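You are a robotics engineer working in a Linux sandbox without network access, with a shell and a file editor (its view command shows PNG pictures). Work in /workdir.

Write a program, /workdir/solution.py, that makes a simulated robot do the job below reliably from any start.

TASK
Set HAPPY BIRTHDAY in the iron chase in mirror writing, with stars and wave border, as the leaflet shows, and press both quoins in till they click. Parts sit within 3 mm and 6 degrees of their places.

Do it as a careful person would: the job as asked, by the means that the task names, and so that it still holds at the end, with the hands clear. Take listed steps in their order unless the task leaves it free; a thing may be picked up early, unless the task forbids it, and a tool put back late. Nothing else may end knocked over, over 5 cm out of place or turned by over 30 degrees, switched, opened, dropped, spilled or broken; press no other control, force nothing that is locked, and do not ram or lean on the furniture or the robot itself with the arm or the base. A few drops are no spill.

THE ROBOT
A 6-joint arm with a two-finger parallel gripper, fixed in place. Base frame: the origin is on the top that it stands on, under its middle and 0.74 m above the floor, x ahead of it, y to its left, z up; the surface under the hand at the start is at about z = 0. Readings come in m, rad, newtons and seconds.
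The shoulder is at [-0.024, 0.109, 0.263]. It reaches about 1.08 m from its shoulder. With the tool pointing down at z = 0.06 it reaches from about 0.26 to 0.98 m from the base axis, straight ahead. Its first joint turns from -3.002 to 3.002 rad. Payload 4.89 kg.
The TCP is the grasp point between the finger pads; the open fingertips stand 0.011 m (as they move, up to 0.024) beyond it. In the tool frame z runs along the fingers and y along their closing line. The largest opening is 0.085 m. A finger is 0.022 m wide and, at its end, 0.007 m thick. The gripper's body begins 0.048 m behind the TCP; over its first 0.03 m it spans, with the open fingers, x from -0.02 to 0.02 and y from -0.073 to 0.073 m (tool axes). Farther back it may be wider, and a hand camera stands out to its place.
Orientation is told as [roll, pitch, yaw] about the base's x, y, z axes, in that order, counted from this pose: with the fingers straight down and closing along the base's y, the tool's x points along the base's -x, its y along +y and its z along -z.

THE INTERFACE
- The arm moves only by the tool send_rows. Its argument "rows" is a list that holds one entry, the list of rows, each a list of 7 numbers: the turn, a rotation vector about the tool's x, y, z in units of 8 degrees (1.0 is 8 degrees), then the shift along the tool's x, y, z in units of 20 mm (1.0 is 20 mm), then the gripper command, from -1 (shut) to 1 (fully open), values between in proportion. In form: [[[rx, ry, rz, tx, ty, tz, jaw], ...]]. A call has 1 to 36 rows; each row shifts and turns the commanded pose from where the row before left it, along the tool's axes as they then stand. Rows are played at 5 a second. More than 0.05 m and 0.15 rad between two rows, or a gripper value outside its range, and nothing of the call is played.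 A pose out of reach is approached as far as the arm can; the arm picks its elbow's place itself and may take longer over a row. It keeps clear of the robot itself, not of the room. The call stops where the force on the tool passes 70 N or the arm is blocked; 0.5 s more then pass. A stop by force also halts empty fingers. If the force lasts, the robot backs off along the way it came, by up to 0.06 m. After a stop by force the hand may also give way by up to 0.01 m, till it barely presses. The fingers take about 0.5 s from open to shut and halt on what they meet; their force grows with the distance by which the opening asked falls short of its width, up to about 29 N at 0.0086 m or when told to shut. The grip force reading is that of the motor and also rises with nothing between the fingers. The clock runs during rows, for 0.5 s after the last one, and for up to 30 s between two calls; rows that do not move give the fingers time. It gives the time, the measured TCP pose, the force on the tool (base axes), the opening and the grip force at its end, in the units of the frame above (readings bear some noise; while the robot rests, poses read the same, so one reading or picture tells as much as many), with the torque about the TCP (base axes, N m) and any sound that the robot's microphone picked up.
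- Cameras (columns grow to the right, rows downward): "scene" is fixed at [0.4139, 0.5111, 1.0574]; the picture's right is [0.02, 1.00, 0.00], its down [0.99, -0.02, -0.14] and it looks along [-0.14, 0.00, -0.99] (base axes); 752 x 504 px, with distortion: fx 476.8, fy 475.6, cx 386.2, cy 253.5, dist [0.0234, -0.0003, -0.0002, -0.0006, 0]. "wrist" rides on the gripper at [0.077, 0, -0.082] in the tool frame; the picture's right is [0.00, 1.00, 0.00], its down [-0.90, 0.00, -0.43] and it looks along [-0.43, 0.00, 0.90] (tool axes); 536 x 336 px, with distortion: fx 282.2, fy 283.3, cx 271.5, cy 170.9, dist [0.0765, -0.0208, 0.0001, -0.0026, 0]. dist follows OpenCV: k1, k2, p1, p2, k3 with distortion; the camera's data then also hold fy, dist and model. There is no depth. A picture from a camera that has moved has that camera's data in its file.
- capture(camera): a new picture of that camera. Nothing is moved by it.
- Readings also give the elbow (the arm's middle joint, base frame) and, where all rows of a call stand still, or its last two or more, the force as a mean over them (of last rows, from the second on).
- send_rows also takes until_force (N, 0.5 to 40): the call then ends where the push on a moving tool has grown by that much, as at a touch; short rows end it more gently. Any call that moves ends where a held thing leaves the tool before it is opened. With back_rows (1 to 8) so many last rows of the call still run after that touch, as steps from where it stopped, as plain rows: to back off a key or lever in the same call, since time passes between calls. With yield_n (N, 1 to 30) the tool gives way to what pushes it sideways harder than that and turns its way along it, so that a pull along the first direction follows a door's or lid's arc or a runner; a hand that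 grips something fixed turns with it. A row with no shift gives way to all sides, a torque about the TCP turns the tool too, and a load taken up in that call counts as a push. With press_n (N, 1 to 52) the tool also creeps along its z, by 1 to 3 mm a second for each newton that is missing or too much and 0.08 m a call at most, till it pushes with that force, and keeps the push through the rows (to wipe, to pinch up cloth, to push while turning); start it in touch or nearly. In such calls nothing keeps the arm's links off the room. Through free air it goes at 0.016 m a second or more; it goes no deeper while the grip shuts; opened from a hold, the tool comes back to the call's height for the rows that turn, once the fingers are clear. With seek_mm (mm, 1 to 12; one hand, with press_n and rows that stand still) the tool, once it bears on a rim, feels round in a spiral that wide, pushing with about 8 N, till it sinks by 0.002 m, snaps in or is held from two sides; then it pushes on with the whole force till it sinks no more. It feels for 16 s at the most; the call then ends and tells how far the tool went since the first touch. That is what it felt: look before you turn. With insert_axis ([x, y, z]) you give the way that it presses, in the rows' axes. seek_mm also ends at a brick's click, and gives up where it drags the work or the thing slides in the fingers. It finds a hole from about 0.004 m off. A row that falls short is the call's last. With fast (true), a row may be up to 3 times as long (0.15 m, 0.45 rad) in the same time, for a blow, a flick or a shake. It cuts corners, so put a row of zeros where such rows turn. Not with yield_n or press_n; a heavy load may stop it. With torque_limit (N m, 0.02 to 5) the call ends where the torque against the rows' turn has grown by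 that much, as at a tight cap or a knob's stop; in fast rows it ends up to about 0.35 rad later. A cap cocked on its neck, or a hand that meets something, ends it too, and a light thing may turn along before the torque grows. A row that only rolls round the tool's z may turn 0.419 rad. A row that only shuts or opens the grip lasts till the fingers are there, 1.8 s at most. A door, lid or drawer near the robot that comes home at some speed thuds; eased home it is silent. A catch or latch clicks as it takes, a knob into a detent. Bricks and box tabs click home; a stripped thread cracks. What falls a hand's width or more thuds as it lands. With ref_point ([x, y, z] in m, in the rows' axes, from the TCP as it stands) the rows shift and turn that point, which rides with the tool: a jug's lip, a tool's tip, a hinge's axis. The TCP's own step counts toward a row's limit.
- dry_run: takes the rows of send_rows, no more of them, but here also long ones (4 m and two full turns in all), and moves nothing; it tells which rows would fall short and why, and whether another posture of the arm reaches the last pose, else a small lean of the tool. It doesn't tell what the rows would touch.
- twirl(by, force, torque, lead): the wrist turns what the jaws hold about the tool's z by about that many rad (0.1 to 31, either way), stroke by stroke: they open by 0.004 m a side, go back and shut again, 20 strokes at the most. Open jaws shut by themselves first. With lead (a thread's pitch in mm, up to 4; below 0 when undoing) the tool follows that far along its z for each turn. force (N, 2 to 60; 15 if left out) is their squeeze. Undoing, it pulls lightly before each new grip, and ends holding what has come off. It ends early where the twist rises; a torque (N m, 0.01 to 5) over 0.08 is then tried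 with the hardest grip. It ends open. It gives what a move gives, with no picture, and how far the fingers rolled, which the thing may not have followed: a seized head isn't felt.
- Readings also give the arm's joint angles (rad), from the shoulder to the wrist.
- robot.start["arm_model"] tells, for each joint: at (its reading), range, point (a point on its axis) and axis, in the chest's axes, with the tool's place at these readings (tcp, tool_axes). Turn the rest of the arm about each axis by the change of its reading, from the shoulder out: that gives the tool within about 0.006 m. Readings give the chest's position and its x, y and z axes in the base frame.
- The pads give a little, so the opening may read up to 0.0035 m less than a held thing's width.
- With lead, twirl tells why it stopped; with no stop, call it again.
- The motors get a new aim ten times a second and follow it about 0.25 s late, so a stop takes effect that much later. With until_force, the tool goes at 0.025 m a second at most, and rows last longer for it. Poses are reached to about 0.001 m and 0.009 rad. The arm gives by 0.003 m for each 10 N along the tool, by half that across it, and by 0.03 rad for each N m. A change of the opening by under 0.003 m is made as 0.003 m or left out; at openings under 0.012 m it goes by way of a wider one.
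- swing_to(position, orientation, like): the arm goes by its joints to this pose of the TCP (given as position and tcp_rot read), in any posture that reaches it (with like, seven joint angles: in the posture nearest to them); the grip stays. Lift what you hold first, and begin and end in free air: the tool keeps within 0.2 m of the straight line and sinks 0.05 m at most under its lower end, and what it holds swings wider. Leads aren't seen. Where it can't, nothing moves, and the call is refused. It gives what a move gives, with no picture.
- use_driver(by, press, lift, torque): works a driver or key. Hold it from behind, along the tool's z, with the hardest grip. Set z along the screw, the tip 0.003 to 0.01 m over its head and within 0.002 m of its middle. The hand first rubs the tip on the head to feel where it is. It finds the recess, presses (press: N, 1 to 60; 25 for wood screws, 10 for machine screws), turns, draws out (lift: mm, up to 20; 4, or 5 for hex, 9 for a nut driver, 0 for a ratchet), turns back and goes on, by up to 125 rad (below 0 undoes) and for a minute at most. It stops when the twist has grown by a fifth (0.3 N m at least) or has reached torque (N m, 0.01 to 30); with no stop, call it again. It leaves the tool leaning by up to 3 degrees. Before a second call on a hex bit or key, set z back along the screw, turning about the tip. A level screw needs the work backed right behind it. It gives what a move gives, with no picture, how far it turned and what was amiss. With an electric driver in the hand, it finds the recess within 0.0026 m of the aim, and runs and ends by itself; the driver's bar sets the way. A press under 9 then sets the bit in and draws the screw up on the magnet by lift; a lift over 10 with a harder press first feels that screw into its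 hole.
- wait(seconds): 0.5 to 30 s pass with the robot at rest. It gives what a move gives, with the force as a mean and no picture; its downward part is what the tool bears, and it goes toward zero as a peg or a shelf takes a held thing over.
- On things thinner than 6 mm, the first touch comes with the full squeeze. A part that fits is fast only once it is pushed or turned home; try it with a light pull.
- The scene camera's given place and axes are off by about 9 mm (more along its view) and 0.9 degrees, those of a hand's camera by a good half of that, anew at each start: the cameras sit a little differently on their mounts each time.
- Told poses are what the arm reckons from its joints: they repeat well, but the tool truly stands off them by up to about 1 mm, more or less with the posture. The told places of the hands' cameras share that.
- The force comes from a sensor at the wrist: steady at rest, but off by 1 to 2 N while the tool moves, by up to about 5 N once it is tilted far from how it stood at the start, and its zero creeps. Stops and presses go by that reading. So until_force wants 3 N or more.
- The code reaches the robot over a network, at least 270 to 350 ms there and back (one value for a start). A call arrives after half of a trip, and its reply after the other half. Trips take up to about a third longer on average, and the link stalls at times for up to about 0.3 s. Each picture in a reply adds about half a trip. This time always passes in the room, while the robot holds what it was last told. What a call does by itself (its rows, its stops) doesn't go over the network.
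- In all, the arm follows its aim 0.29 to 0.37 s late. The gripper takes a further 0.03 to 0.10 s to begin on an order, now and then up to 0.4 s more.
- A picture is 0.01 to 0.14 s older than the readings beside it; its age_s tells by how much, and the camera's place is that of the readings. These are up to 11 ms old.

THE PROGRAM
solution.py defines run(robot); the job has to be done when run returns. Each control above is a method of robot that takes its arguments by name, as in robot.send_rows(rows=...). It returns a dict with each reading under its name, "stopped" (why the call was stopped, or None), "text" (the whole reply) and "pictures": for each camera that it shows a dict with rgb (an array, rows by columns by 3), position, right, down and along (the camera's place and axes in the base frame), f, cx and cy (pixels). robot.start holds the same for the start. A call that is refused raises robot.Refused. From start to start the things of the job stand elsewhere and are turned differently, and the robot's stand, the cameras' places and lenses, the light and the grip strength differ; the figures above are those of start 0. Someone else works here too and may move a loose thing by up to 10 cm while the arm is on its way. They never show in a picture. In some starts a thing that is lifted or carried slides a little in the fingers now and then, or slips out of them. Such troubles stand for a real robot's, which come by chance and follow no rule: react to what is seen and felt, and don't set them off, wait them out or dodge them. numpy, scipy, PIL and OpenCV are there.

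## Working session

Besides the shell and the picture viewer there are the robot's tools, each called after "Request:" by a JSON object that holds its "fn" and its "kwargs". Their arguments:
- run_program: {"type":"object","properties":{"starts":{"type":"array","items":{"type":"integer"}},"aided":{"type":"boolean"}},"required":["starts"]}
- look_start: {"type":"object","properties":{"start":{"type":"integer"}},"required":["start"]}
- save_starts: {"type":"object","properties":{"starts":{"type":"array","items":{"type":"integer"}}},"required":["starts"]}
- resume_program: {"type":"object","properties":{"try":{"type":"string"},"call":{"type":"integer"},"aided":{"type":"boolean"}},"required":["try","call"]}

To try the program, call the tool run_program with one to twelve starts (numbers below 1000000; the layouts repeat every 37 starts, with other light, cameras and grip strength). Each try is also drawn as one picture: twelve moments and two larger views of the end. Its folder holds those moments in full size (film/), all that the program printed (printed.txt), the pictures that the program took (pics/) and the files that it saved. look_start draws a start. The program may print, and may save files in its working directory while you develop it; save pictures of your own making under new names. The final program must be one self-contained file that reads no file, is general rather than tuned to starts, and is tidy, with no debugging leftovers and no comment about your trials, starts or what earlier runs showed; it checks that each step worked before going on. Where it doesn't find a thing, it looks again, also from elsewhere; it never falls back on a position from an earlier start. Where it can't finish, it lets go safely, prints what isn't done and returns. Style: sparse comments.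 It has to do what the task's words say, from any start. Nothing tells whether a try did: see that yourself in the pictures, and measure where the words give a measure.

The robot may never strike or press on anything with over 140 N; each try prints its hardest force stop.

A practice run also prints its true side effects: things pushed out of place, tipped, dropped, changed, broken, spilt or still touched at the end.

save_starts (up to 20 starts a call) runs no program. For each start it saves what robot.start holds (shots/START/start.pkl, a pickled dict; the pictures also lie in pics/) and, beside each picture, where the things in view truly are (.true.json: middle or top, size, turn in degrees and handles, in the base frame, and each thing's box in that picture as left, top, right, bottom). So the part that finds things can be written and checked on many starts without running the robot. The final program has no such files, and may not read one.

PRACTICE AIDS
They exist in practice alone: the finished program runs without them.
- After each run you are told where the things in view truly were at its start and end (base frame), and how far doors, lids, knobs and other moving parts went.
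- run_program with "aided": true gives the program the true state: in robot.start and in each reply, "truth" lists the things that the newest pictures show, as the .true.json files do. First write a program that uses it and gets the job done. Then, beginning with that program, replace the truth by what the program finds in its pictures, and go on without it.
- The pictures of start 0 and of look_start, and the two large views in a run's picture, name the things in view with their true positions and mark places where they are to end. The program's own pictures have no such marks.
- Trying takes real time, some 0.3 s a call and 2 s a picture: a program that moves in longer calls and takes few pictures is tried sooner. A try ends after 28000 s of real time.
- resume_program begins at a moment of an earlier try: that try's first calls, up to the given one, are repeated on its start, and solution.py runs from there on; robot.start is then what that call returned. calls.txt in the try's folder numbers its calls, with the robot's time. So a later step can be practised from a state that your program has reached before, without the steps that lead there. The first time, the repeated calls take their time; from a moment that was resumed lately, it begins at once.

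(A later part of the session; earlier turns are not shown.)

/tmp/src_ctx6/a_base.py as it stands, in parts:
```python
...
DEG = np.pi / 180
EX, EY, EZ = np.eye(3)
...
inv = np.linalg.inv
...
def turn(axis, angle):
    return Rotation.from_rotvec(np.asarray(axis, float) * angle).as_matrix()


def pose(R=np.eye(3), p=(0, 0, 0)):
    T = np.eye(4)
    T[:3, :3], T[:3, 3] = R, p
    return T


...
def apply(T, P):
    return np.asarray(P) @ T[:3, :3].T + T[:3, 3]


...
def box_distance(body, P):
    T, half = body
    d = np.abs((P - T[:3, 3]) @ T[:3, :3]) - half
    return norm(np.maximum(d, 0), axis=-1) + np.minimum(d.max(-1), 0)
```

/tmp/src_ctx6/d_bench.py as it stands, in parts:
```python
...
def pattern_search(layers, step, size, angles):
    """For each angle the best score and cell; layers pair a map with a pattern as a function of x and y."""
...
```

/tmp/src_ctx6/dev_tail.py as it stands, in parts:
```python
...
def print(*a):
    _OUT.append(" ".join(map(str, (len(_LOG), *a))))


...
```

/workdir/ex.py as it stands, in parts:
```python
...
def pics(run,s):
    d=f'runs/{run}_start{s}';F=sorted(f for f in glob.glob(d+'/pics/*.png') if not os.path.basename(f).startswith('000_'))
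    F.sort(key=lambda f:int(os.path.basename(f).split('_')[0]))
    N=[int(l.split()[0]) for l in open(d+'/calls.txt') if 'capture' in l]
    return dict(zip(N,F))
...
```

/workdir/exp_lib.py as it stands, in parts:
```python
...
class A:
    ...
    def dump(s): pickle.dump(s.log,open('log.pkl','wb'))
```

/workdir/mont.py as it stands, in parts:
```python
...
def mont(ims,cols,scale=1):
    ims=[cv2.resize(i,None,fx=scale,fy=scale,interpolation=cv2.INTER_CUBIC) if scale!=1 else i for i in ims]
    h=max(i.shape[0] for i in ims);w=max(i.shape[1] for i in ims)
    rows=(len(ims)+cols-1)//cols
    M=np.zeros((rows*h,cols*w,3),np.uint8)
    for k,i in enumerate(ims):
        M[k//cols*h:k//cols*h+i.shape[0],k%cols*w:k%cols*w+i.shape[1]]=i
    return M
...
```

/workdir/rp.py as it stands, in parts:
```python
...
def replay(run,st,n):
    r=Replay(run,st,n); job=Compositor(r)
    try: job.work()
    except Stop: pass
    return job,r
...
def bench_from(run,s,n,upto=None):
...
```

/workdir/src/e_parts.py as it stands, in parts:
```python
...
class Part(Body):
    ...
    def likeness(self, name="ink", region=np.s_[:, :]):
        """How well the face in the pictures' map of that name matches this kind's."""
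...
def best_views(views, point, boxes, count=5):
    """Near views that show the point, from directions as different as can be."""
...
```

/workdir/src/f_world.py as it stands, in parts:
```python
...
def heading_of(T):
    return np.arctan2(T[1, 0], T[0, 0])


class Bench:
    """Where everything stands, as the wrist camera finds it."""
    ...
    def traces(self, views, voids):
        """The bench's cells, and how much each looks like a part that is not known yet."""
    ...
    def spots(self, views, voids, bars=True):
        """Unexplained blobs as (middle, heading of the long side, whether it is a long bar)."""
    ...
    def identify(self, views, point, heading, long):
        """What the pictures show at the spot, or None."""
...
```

```bash
cd /workdir; cat > t17.py <<'E'
exec(open('/workdir/rp.py').read())
out=[]
for s,n,pt in((13,32,(.06,.142,.016)),(36,32,(.143,.143,.016))):
    b=bench_from('017',s,100,n);p=apply(b.board.pose,pt)
    V=best_views(list(b.all.values()),p,(),3)
    out+=[cv2.resize(v.rgb,None,fx=1,fy=1) for v in V]
    P,tr=b.traces(b.views,[]);cv2.imwrite(f'v/tr{s}.png',cv2.resize((tr.T[::-1]*255).astype(np.uint8),None,fx=1.5,fy=1.5))
    print(len(b.views),[ (apply(inv(b.board.pose),x[0]).round(3),x[2]) for x in b.spots(b.views,[])][:1])
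m=mont(out,3)[...,::-1];t=np.hstack([cv2.imread(f'v/tr{s}.png') for s in(13,36)])
cv2.imwrite('v/m.png',np.vstack([m,np.pad(t,((0,0),(0,m.shape[1]-t.shape[1]),(0,0)))]))
E
export OMP_NUM_THREADS=1; python3 t17.py; grep -v "part <" runs/017_start36/out.txt | awk '($1>=1225)' | cut -c1-170
```

```text
15 [(array([0.082, 0.14 , 0.016]), True)]
15 [(array([0.142, 0.14 , 0.015]), True)]
1231 confirm wave False <wave e0.11 L0.42 v1 flat > [ 0.   0.  -0.5 -5.1  0.1 -0. ]
1235 confirm wave True <wave e0.72 L0.97 v1 flat > [ 0.  -0.  -1.  -1.5  0.3  0. ]
1237 grip 16.8m 17.0m [-2.   2.  -0.7 -0.3 -0.4  0.2]
1240 inspect True <wave e0.73 L0.97 v1 > [ 0.   1.8  2.3  0.   0.4 -0.1]
1240 chase [56.3 43.9] [-2.7 -0.2  1.1 -0.4  0.7  0.6]
1241 brink False [-5.  -0.6 14.2]
1243 sink 4 True [-4.1 -0.5  8.7] [0.9, -2.4, -1.9]
1244 sink 8 False [-4.3 -0.3  4.2] [0.9, -1.7, -0.8]
1245 slide True [-1.4 -0.1  8.7] [-0.3, -2.1, -1.4]
1246 level False [-1.5 -0.4  4.7] [-1.5 -0.3  5.9] [-0.17, 0.14, 0.08]
1247 down [-1.7 -0.1  4.3] [-1.7  0.   5.3] [0.06, -0.1, 0.08]
1250 seated wave True <wave e0.75 L0.95 v1 > [ 1.1 57.4 -0.2 -1.3  0.4  4.3] [65.2 77. ]
1250 shift <quoin e0.72 v5 sure flat [0.7, 0.57, 0.36, 0.34]> [1000.   -0.   -0.] [191.9  58.1  13.5] lean 0.87 0.50 to [   0.    0. 1000.] [-180.    -0.    15.5] 
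1252 confirm quoin True <quoin e0.94 v1 flat > [ 2.3 -0.   0.  -0.   0.9  0.2]
1254 grip 33.9m 34.0m [-0.5 -1.4 -0.8 -0.4 -0.3 -0.8]
1257 inspect True <quoin e0.87 v1 > [-0.1 -0.   0.1 -0.6 -0.  -0.5]
1267 staged <quoin e0.68 v3 sure flat [0.73, 0.52, 0.35, 0.32]> [   0.    0. 1000.] [-1.   1.2  3.3  0.7 -0.1  0.1]
1269 confirm quoin True <quoin e0.75 v1 flat > [ 0.  -0.  -5.4  0.6  0.1 -0. ]
1271 grip 33.9m 34.0m [ 2.   2.  -3.   0.1  0.   0.4]
1274 inspect True <quoin e0.82 v1 > [-0.  74.9  0.1 -1.  -0.1  1. ]
1274 chase [61.3 84. ] [-2.3 -8.4  1.8  2.   1.3  2.6]
1275 brink False [-0.1 -0.  14.4]
1276 sink 4 True [-0.8 -0.4  1.6] [0.1, -2.2, -1.6]
1279 seated quoin True <quoin e0.83 v1 > [-6.3 -4.3 19.8 -1.7 -0.9  0.4] [67.4 82. ]
1279 shift <quoin e0.75 v3 sure flat [0.74, 0.62, 0.5, 0.49]> [1000.    0.    0.] [-210.4  132.6   13.5] lean 0.87 0.50 to [   0.    0. 1000.] [-180.    60.    15.5] 
1281 confirm quoin True <quoin e0.77 v1 flat > [17.2 -0.  -0.  -0.   0.2 -0.3]
1283 grip 33.9m 34.0m [-2.6 -3.4  0.7 -0.2 -0.8 -0.3]
1286 inspect True <quoin e0.88 v1 > [-0.   0.5  0.1 -0.8 -0.  -0.6]
1296 staged <quoin e0.69 v3 sure flat [0.76, 0.53, 0.35, 0.33]> [   0.    0. 1000.] [ 2.   3.2  3.1 -0.3  0.4  0.2]
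1298 confirm quoin True <quoin e0.71 v1 flat > [-0.   0.  -4.3 -0.3  0.3 -0. ]
1300 grip 33.9m 34.0m [-2.   0.  -0.5 -0.  -0.6  0.1]
1303 inspect True <quoin e0.45 v1 > [ 0.1 28.7 -0.  -1.4 -0.9 -0.2]
1303 chase [49.9 70. ] [-1.8  2.2  2.2 -1.2 -1.8 -3.2]
1304 brink False [-0.2  0.3 14.6]
1305 sink 4 True [-1.6  0.5  2.3] [-2.9, -3.8, -1.3]
1306 sink 8 False [-1.4  0.3  0.9] [-3.1, -5.5, 2.7]
1309 seated quoin True <quoin e0.37 v1 > [ 5.2 -0.8  2.9 -1.1  0.1 -0.1] [60.4 77.7]
1315 closely wave [False] <wave e0.74 L0.97 v1 > [ 2.8 69.9  2.7 -2.   0.2  5.9]
1317 closely wave [False, False] <wave e0.69 L0.95 v1 > [ 6.2 67.7  0.1 -2.1 -0.3  6. ]
1319 closely wave [False, False, False] <wave e0.86 L0.94 v1 > [24.5 70.8  1.  -2.   0.7  5.8]
1319 shift <wave e0.66 L0.92 v5 sure [0.69, 0.67, 0.6, 0.53]> [-67.3  33.4 997.2] [ -2.1 -84.6  29.9] lean 1.00 1.00 to [   0.    0. 1000.] [-180.   60.   16.] 
1321 confirm wave True <wave e0.73 L0.96 v1 > [-69.3  -2.4  -0.4   0.   -0.3  -0.4]
1323 grip 16.8m 17.0m [ 0.9  3.2  4.8 -0.   0.1 -0.3]
1326 inspect True <wave e0.68 L0.96 v1 > [ 0.   6.7  1.3  0.1  0.1 -0.5]
1336 staged <wave e0.53 L0.91 v3 sure flat [0.78, 0.78, 0.67, 0.56]> [  -0.   -0. 1000.] [-0.  -4.2 -1.8  0.5  0.1 -0.1]
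1338 confirm wave True <wave e0.67 L0.97 v1 flat > [-0.  -0.   0.8 -0.3 -0.2  0. ]
1340 grip 16.8m 17.0m [-0.   0.  -1.7 -0.   0.2  0.3]
1343 inspect True <wave e0.72 L0.97 v1 > [ 0.1  0.4  1.9  0.3  0.5 -0.4]
1343 chase [66.3 70. ] [ 1.4  3.9 -1.9  0.4 -0.   0.1]
1344 brink False [-5.6 -0.3 13.8]
1345 sink 4 False [-5.1 -0.2  4.3] [0.5, -1.9, -0.8]
1346 slide True [0.9 0.3 9.2] [-1.7, -1.0, -0.9]
1347 level False [0.3 0.1 3.2] [ 0.3 -0.2  3.7] [0.06, -0.01, 0.05]
1348 down [ 0.5 -0.  -0.4] [ 0.5 -0.3 -0.5] [0.03, -0.03, 0.05]
1351 seated wave True <wave e0.71 L0.96 v1 > [-10.8   1.5  -0.9  -0.4   0.    0.8] [67.1 72.9]
1362 HEARD snap
1362 press 25 [-0.4 -0.7 10.8] [-2.7, -9.0, 26.8]
1364 short [-1.9  0.8  5.5 -0.2 -1.  11. ]
1369 HEARD snap
1369 press 25 [-1.   0.2 10.5] [-3.4, -8.5, 25.7]
1372 short [-3.  -5.  -1.4 -3.7 -0.1  8.4]
1375 final * <* e0.75 L0.98 v1 > [20.5  1.7  0.2 -0.2  1.   0.1]
1375 final H <H e0.89 L0.98 v1 > [-23.5 -26.   -7.8  -0.6   0.    1.6]
1375 final A <A e0.83 L0.98 v1 > [-40.6  19.   -2.   -0.8  -0.5   0.8]
1375 final P <P e0.91 L0.97 v1 > [-30.7  71.6  10.3  -1.   -0.1  -0.3]
1375 final P <P e0.91 L0.97 v1 > [-21.5  60.7   6.4  -1.    0.6  -0.8]
1375 final Y <Y e0.88 L0.97 v1 > [-11.4   2.9   1.1  -0.8   0.4  -0.4]
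1375 final * <* e0.68 L0.97 v1 > [ 10.4 -12.2  -3.8  -0.8   0.5   0.4]
1375 final B <B e0.65 L0.90 v1 > [-0.8 25.  -6.9 -0.1  0.4 -1.1]
1375 final I <I e0.60 L0.97 v1 > [ 0.5  8.2  2.6  0.7  0.2 -2.7]
1375 final R <R e0.83 L0.97 v1 > [-4.8  2.2 -3.9 -0.1  0.5  1. ]
1375 final T <T e0.80 L0.98 v1 > [16.8 51.9  2.7 -0.2  0.5 -1.1]
1375 final H <H e0.81 L0.98 v1 > [-3.7 55.6 -3.6 -0.6  0.5  0.5]
1375 final D <D e0.75 L0.96 v1 > [-7.5 80.9 -3.4 -1.  -0.1 -2.5]
1375 final A <A e0.73 L0.96 v1 > [-19.5 -19.6   4.6   0.4   0.2  -1.1]
1375 final Y <Y e0.82 L0.97 v1 > [-10.2 -10.8   1.7  -0.3   0.1  -3.3]
1375 final quoin <quoin e0.92 v1 > [-5.8  4.2 10.6 -1.1  0.5  0.4]
1375 final quoin <quoin e0.53 v1 > [-11.  -12.3  16.9   0.1   0.4   0.7]
1375 final wave <wave e0.83 L0.95 v1 > [11.1 -1.9  0.2  0.5  0.1  0.1]
1375 The forme is set, and both quoins have clicked.
1375 time 3691.5 cpu 807 calls 1375 pictures 509
```

View /workdir/v/m.png

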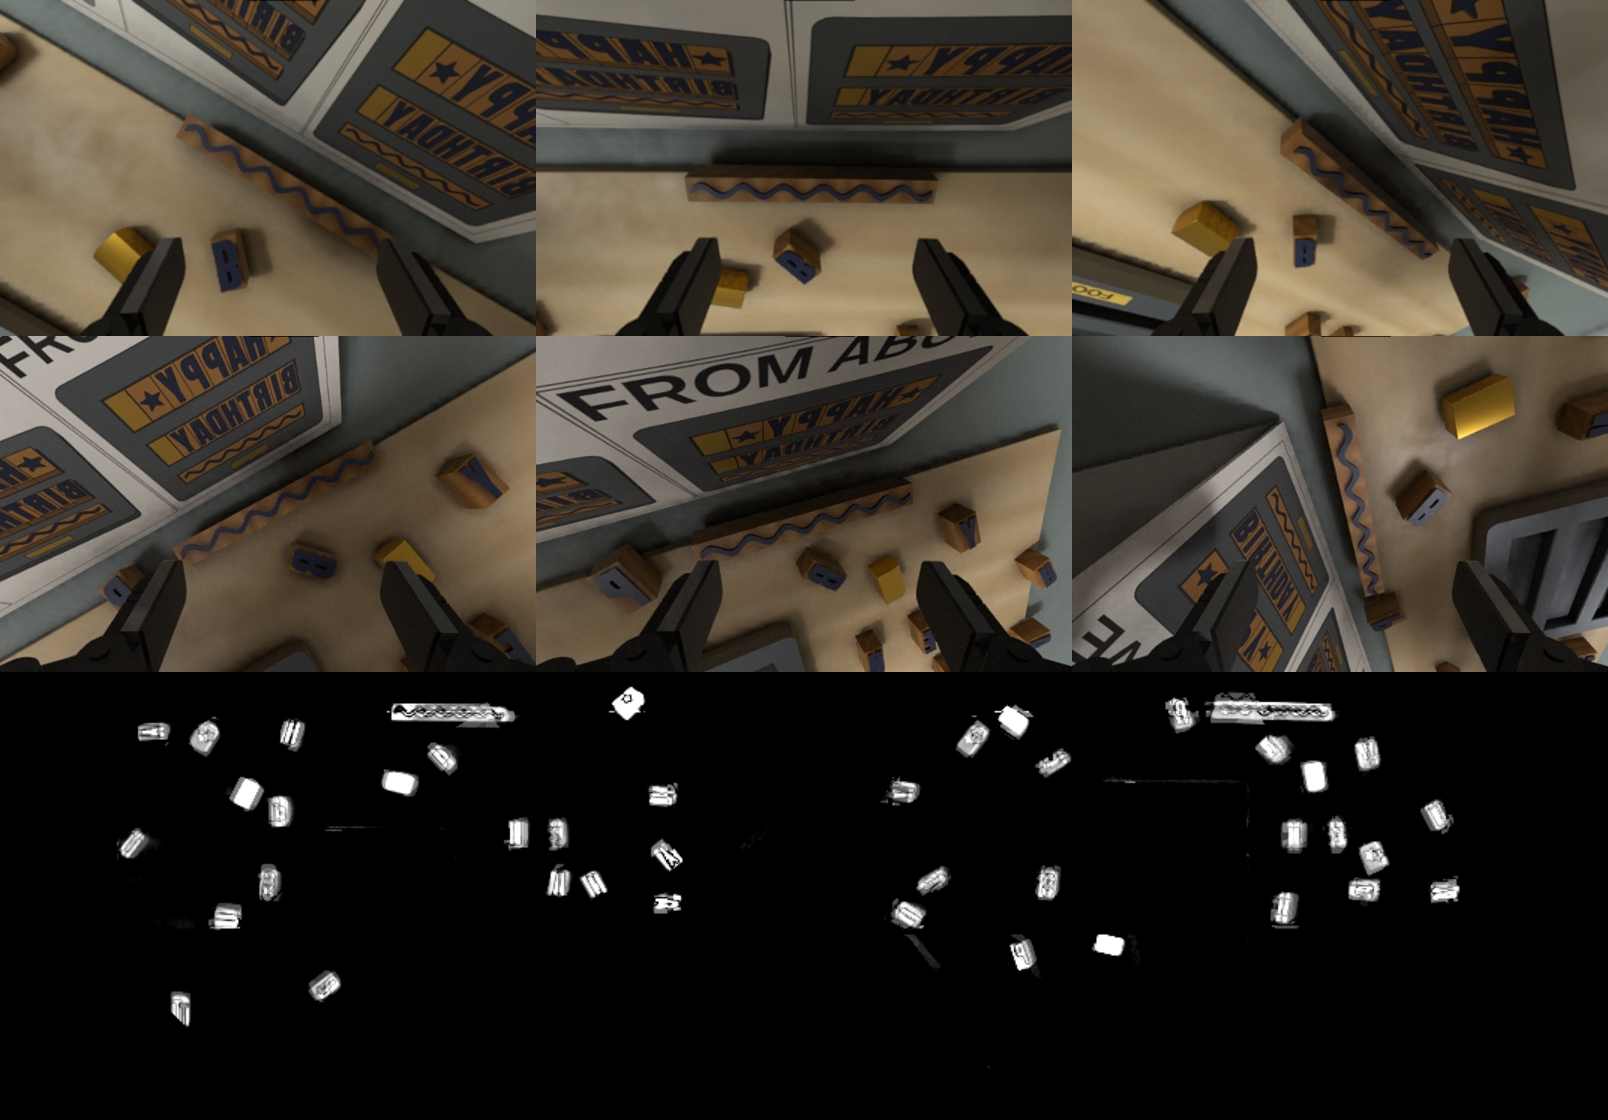

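```bash
cd /workdir; cat > t18.py <<'E'
exec(open('/workdir/rp.py').read())
import resource
oi,os_,ors=Bench.identify,Bench.spots,Bench.read_shape
def ident(s,views,point,heading,long):
    p=oi(s,views,point,heading,long)
    if long or (p and p.kind.name=='?'):
        print(s.arm.robot.i,'ident',long,len(views),apply(inv(s.board.pose),point),np.degrees(heading-heading_of(s.board.pose)).round(1),p and (p.kind.name,p.sure,p.flat,round(p.edges,2),p.note[:4],apply(inv(s.board.pose),p.place),p.pose[2,:3]))
        if long and len(views)>1 and not os.path.exists(f'/tmp/wave{sys.argv[1]}.pkl'):
            r=s.arm.robot;s.arm.robot=None;pickle.dump((s,views,point,heading),open(f'/tmp/wave{sys.argv[1]}.pkl','wb'));s.arm.robot=r
    return p
def sp(s,views,voids,bars=True):
    r=os_(s,views,voids,bars);print(s.arm.robot.i,'spots',len(views),len(voids),bars,len(r),[(apply(inv(s.board.pose),x[0])[:2],x[2]) for x in r if apply(inv(s.board.pose),x[0])[1]>.12]);return r
Bench.identify=ident;Bench.spots=sp
replay('017',int(sys.argv[1]),int(sys.argv[2]))
print(resource.getrusage(0).ru_maxrss/1e3)
E
export OMP_NUM_THREADS=1; rm -f /tmp/wave*.pkl; python3 t18.py 13 70 > /tmp/a.txt & python3 t18.py 36 62 > /tmp/b.txt; wait; cut -c1-220 /tmp/a.txt | head -30; echo; cut -c1-220 /tmp/b.txt | head -20; tail -qn1 /tmp/a.txt /tmp/b.txt
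```

```text
44 spots 21 0 True 24 [(array([0.318, 0.155]), False), (array([0.118, 0.14 ]), False), (array([0.138, 0.14 ]), False), (array([0.068, 0.142]), False), (array([0.026, 0.142]), False)]
46 spots 1 0 False 8 [(array([0.036, 0.142]), False), (array([0.018, 0.143]), False), (array([0.061, 0.142]), False), (array([0.086, 0.139]), False)]
50 ident False 5 [0.026 0.142 0.013] 184.4 ('?', np.True_, np.True_, np.float64(0.31), [0.44, 0.4, 0.36, 0.33], array([0.023, 0.141, 0.016]), array([-0., -0.,  1.]))
50 ident False 4 [0.068 0.142 0.013] 176.3 ('?', np.False_, np.False_, np.float64(0.42), [0.41, 0.4, 0.4, 0.36], array([0.069, 0.142, 0.013]), array([0.102, 0.239, 0.965]))
52 spots 1 0 False 3 [(array([0.107, 0.142]), False), (array([0.079, 0.142]), False), (array([-0.115,  0.126]), False)]
52 ident False 1 [0.079 0.142 0.013] 180.5 ('?', False, np.True_, np.float64(0.45), [0.39, 0.36, 0.35, 0.26], array([0.08 , 0.142, 0.016]), array([-0., -0., -1.]))
54 ident False 2 [0.079 0.142 0.013] 180.5 ('?', False, np.True_, np.float64(0.37), [0.5, 0.37, 0.33, 0.28], array([0.08 , 0.142, 0.016]), array([0., 0., 1.]))
56 ident False 3 [0.079 0.142 0.013] 180.5 ('?', np.True_, np.True_, np.float64(0.29), [0.44, 0.43, 0.34, 0.31], array([0.082, 0.141, 0.016]), array([0., 0., 1.]))
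56 ident False 5 [0.118 0.14  0.014] 178.0 ('?', np.False_, np.True_, np.float64(0.29), [0.46, 0.41, 0.38, 0.38], array([0.119, 0.141, 0.016]), array([0., 0., 1.]))
58 spots 1 0 False 2 [(array([0.124, 0.141]), False), (array([0.137, 0.141]), False)]
58 ident False 1 [0.124 0.141 0.013] 177.3 ('?', False, np.True_, np.float64(0.47), [0.58, 0.48, 0.45, 0.41], array([0.121, 0.141, 0.016]), array([ 0., -0.,  1.]))
60 ident False 2 [0.124 0.141 0.013] 177.3 ('?', False, np.True_, np.float64(0.34), [0.5, 0.47, 0.42, 0.38], array([0.121, 0.142, 0.016]), array([-0., -0.,  1.]))
62 ident False 3 [0.124 0.141 0.013] 177.3 ('?', np.True_, np.True_, np.float64(0.31), [0.47, 0.46, 0.46, 0.31], array([0.121, 0.142, 0.016]), array([-0., -0.,  1.]))
65 spots 1 0 False 2 [(array([0.318, 0.157]), False), (array([0.318, 0.157]), False)]
570.376

44 spots 21 0 True 1 [(array([0.134, 0.14 ]), True)]
44 ident True 1 [0.134 0.14  0.015] 0.0 ('wave', False, np.False_, np.float64(0.79), [0.85, 0.78, 0.78, 0.78], array([0.134, 0.143, 0.016]), array([-0.001,  0.008,  1.   ]))
46 spots 1 0 True 9 [(array([0.158, 0.144]), False), (array([0.181, 0.142]), False), (array([0.011, 0.151]), False), (array([0.14 , 0.146]), False), (array([0.108, 0.148]), False), (array([0.085, 0.15 ]), False)]
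46 ident False 1 [0.14  0.146 0.01 ] -182.0 ('?', False, np.False_, np.float64(0.47), [0.39, 0.37, 0.35, 0.32], array([0.141, 0.143, 0.009]), array([ 0.951, -0.296,  0.092]))
48 ident False 2 [0.14  0.146 0.01 ] -182.0 ('?', False, np.False_, np.float64(0.37), [0.34, 0.26, 0.25, 0.2], array([0.141, 0.144, 0.006]), array([-0.298, -0.038,  0.954]))
50 ident False 3 [0.14  0.146 0.01 ] -182.0 ('?', np.False_, np.True_, np.float64(0.28), [0.43, 0.43, 0.36, 0.22], array([0.14 , 0.146, 0.01 ]), array([-1.,  0., -0.]))
52 ident False 4 [0.14  0.146 0.01 ] -182.0 ('?', np.True_, np.True_, np.float64(0.3), [0.44, 0.33, 0.32, 0.25], array([0.141, 0.144, 0.01 ]), array([-1., -0., -0.]))
52 spots 25 0 True 23 [(array([-0.209,  0.132]), False), (array([0.014, 0.138]), False), (array([0.199, 0.141]), False), (array([0.074, 0.145]), False), (array([0.099, 0.146]), False)]
52 ident False 5 [0.199 0.141 0.013] -180.5 ('?', np.True_, np.True_, np.float64(0.43), [0.6, 0.5, 0.45, 0.42], array([0.195, 0.142, 0.016]), array([ 0., -0.,  1.]))
52 ident False 5 [0.099 0.146 0.011] -182.8 ('?', np.True_, np.True_, np.float64(0.34), [0.51, 0.36, 0.32, 0.25], array([0.102, 0.146, 0.011]), array([-1., -0.,  0.]))
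52 ident False 5 [0.074 0.145 0.011] 8.8 ('?', np.True_, np.True_, np.float64(0.39), [0.53, 0.46, 0.42, 0.41], array([0.073, 0.145, 0.016]), array([-0., -0.,  1.]))
54 spots 1 0 False 2 [(array([-0.21 ,  0.133]), False)]
62 ident False 4 [-0.081 -0.165  0.007] -187.1 ('?', np.True_, np.True_, np.float64(0.56), [0.53, 0.44, 0.32, 0.27], array([-0.082, -0.166,  0.001]), array([1., 0., 0.]))
62 spots 30 0 True 1 [(array([0.167, 0.142]), False)]
62 ident False 5 [0.167 0.142 0.013] 81.1 ('?', np.True_, np.True_, np.float64(0.21), [0.4, 0.39, 0.36, 0.26], array([0.168, 0.143, 0.021]), array([-0.,  1., -0.]))
62 spots 30 0 True 0 []
673.968
570.376
673.968
```

```bash
cd /workdir; cat > t19.py <<'E'
exec(open('/workdir/rp.py').read())
def bar(x, y):
    inside = (np.abs(x) < 0.074) & (np.abs(y) < 0.006)
    fringe = (np.abs(x) < 0.095) & (np.abs(y) < 0.025) & ((np.abs(x) > 0.085) | (np.abs(y) > 0.018))
    return inside / inside.sum() - 0.3 * fringe / fringe.sum()
for a in sys.argv[1:]:
    run,s=a.split('/');s=int(s)
    K=sorted(pics(run,s));b=bench_from(run,s,K[20])
    pickle.dump((b.board.pose,b.chase.pose,b.arm.room,b.optics,K[20]),open(f'/tmp/b_{run}_{s}.pkl','wb'))
    P,tr=b.traces(b.views,[]);res=[]
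    raw=pattern_search([(tr,bar)],b.STEP,.1,np.arange(0,180,3)*DEG)[0][0]
    tr=cv2.morphologyEx(np.float32(tr),cv2.MORPH_CLOSE,np.ones((4,4)))
    for k in range(2):
        sc,an,cell=pattern_search([(tr,bar)],b.STEP,.1,np.arange(0,180,3)*DEG)[0]
        V=best_views(b.views,P[cell],());p=b.identify(V,P[cell],heading_of(b.board.pose)+an,True)
        res.append((round(float(sc),2),len(V),p and (p.note[0],round(float(p.likeness()),2),tuple(map(int,p.up)),(apply(inv(p.pose),P[cell])[:2]*1e3).round().tolist())))
        T=pose(turn(EZ,heading_of(b.board.pose)+an),P[cell]);tr[box_distance((T,np.array([.085,.02,.05])),P)<0]=0
    print(a,round(raw,2),res,flush=True)
E
export OMP_NUM_THREADS=1; python3 t19.py 013/0 013/2 013/4 013/5 013/25 013/27 013/31 013/34 > /tmp/a.txt 2>&1 & python3 t19.py 017/6 017/13 017/25 017/28 017/31 017/36 017/45 017/59 > /tmp/b.txt 2>&1; wait; cat /tmp/a.txt /tmp/b.txt
```

```text
013/0 0.74 [(0.83, 4, (0.57, 0.93, (0, 0, 1), [-8.0, -3.0])), (0.58, 2, (0.21, -0.03, (0, 1, 0), [-1.0, 2.0]))]
013/2 0.75 [(0.82, 5, (0.67, 0.91, (0, 0, 1), [-0.0, 1.0])), (0.54, 2, (0.32, 0.08, (0, 0, 1), [1.0, -0.0]))]
013/4 0.73 [(0.83, 2, (0.83, 0.95, (0, 0, 1), [5.0, -0.0])), (0.55, 2, (0.29, -0.04, (0, 1, 0), [-8.0, 2.0]))]
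013/5 0.83 [(0.91, 3, (0.29, 0.54, (0, 0, 1), [3.0, -1.0])), (0.6, 1, (0.51, 0.0, (0, -1, 0), [2.0, 2.0]))]
013/25 0.98 [(0.98, 1, (0.4, 0.0, (0, 1, 0), [6.0, 9.0])), (0.51, 1, None)]
013/27 0.83 [(0.94, 5, (0.7, 0.94, (0, 0, 1), [0.0, 1.0])), (0.51, 1, (0.22, 0.01, (0, 0, 1), [-6.0, 4.0]))]
013/31 0.57 [(0.82, 1, (0.44, 0.0, (0, 1, 0), [1.0, -8.0])), (0.52, 2, (0.21, 0.03, (0, 0, 1), [3.0, -0.0]))]
013/34 0.85 [(0.98, 4, (0.66, 0.97, (0, 0, 1), [2.0, 1.0])), (0.5, 1, None)]
017/6 0.99 [(0.99, 1, None), (0.55, 1, None)]
017/13 0.6 [(0.81, 3, (0.72, 0.96, (0, 0, 1), [9.0, 1.0])), (0.49, 2, None)]
017/25 0.98 [(0.98, 1, (0.45, 0.0, (0, -1, 0), [2.0, -0.0])), (0.51, 1, (0.26, 0.08, (0, 0, 1), [-6.0, 10.0]))]
017/28 0.81 [(0.92, 4, (0.78, 0.93, (0, 0, 1), [0.0, -2.0])), (0.55, 5, (0.31, -0.01, (0, 1, 0), [3.0, 3.0]))]
017/31 0.59 [(0.84, 1, (0.54, 0.08, (0, 0, 1), [-2.0, -3.0])), (0.49, 2, (0.22, -0.07, (0, 1, 0), [3.0, 3.0]))]
017/36 0.67 [(0.83, 1, (0.79, 0.96, (0, 0, 1), [6.0, 1.0])), (0.53, 4, (0.27, 0.09, (0, 0, 1), [-1.0, -1.0]))]
017/45 0.87 [(0.96, 4, (0.69, 0.97, (0, 0, 1), [1.0, 1.0])), (0.63, 0, None)]
017/59 0.82 [(0.92, 5, (0.64, 0.96, (0, 0, 1), [1.0, -1.0])), (0.59, 2, (0.25, 0.05, (0, 0, 1), [-2.0, -1.0]))]
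```

```bash
cd /workdir && ls && wc -l src/* && cat build.sh
```

```text
__pycache__
benches.pkl
board1.py
boards.pkl
build.sh
cal0.pkl
cal10.pkl
cal_3.pkl
cal_b.pkl
cal_l.pkl
calls.py
dev.py
ex.py
exp_lib.py
faces.pkl
fit1.py
glyph.pkl
letters.pkl
mont.py
o1.txt
o2.txt
pics
rp.py
runs
sh.py
shots
solution.py
src
start0
stats.py
sub.py
t1.py
t10.py
t11.py
t12.py
t13.py
t14.py
t15.py
t16.py
t17.py
t18.py
t19.py
t2.py
t3.py
t4.py
t5.py
t6.py
t7.py
t8.py
t9.py
t_cal.py
t_glyph.py
t_id.py
t_plan.py
t_plan2.py
tr.sh
und.py
v
    81 src/a_base.py
   292 src/b_arm.py
   270 src/c_view.py
   148 src/d_bench.py
    60 src/dev_tail.py
   170 src/e_parts.py
    67 src/exp_data.py
    27 src/exp_dry.py
    33 src/exp_head.py
    59 src/exp_survey.py
   350 src/f_world.py
   254 src/g_plan.py
   401 src/h_job.py
  2212 total
#!/bin/bash
cd /workdir; cat src/?_*.py > solution.py
[ "$1" = dev ] && cat src/dev_tail.py >> solution.py
python3 -m py_compile solution.py
```

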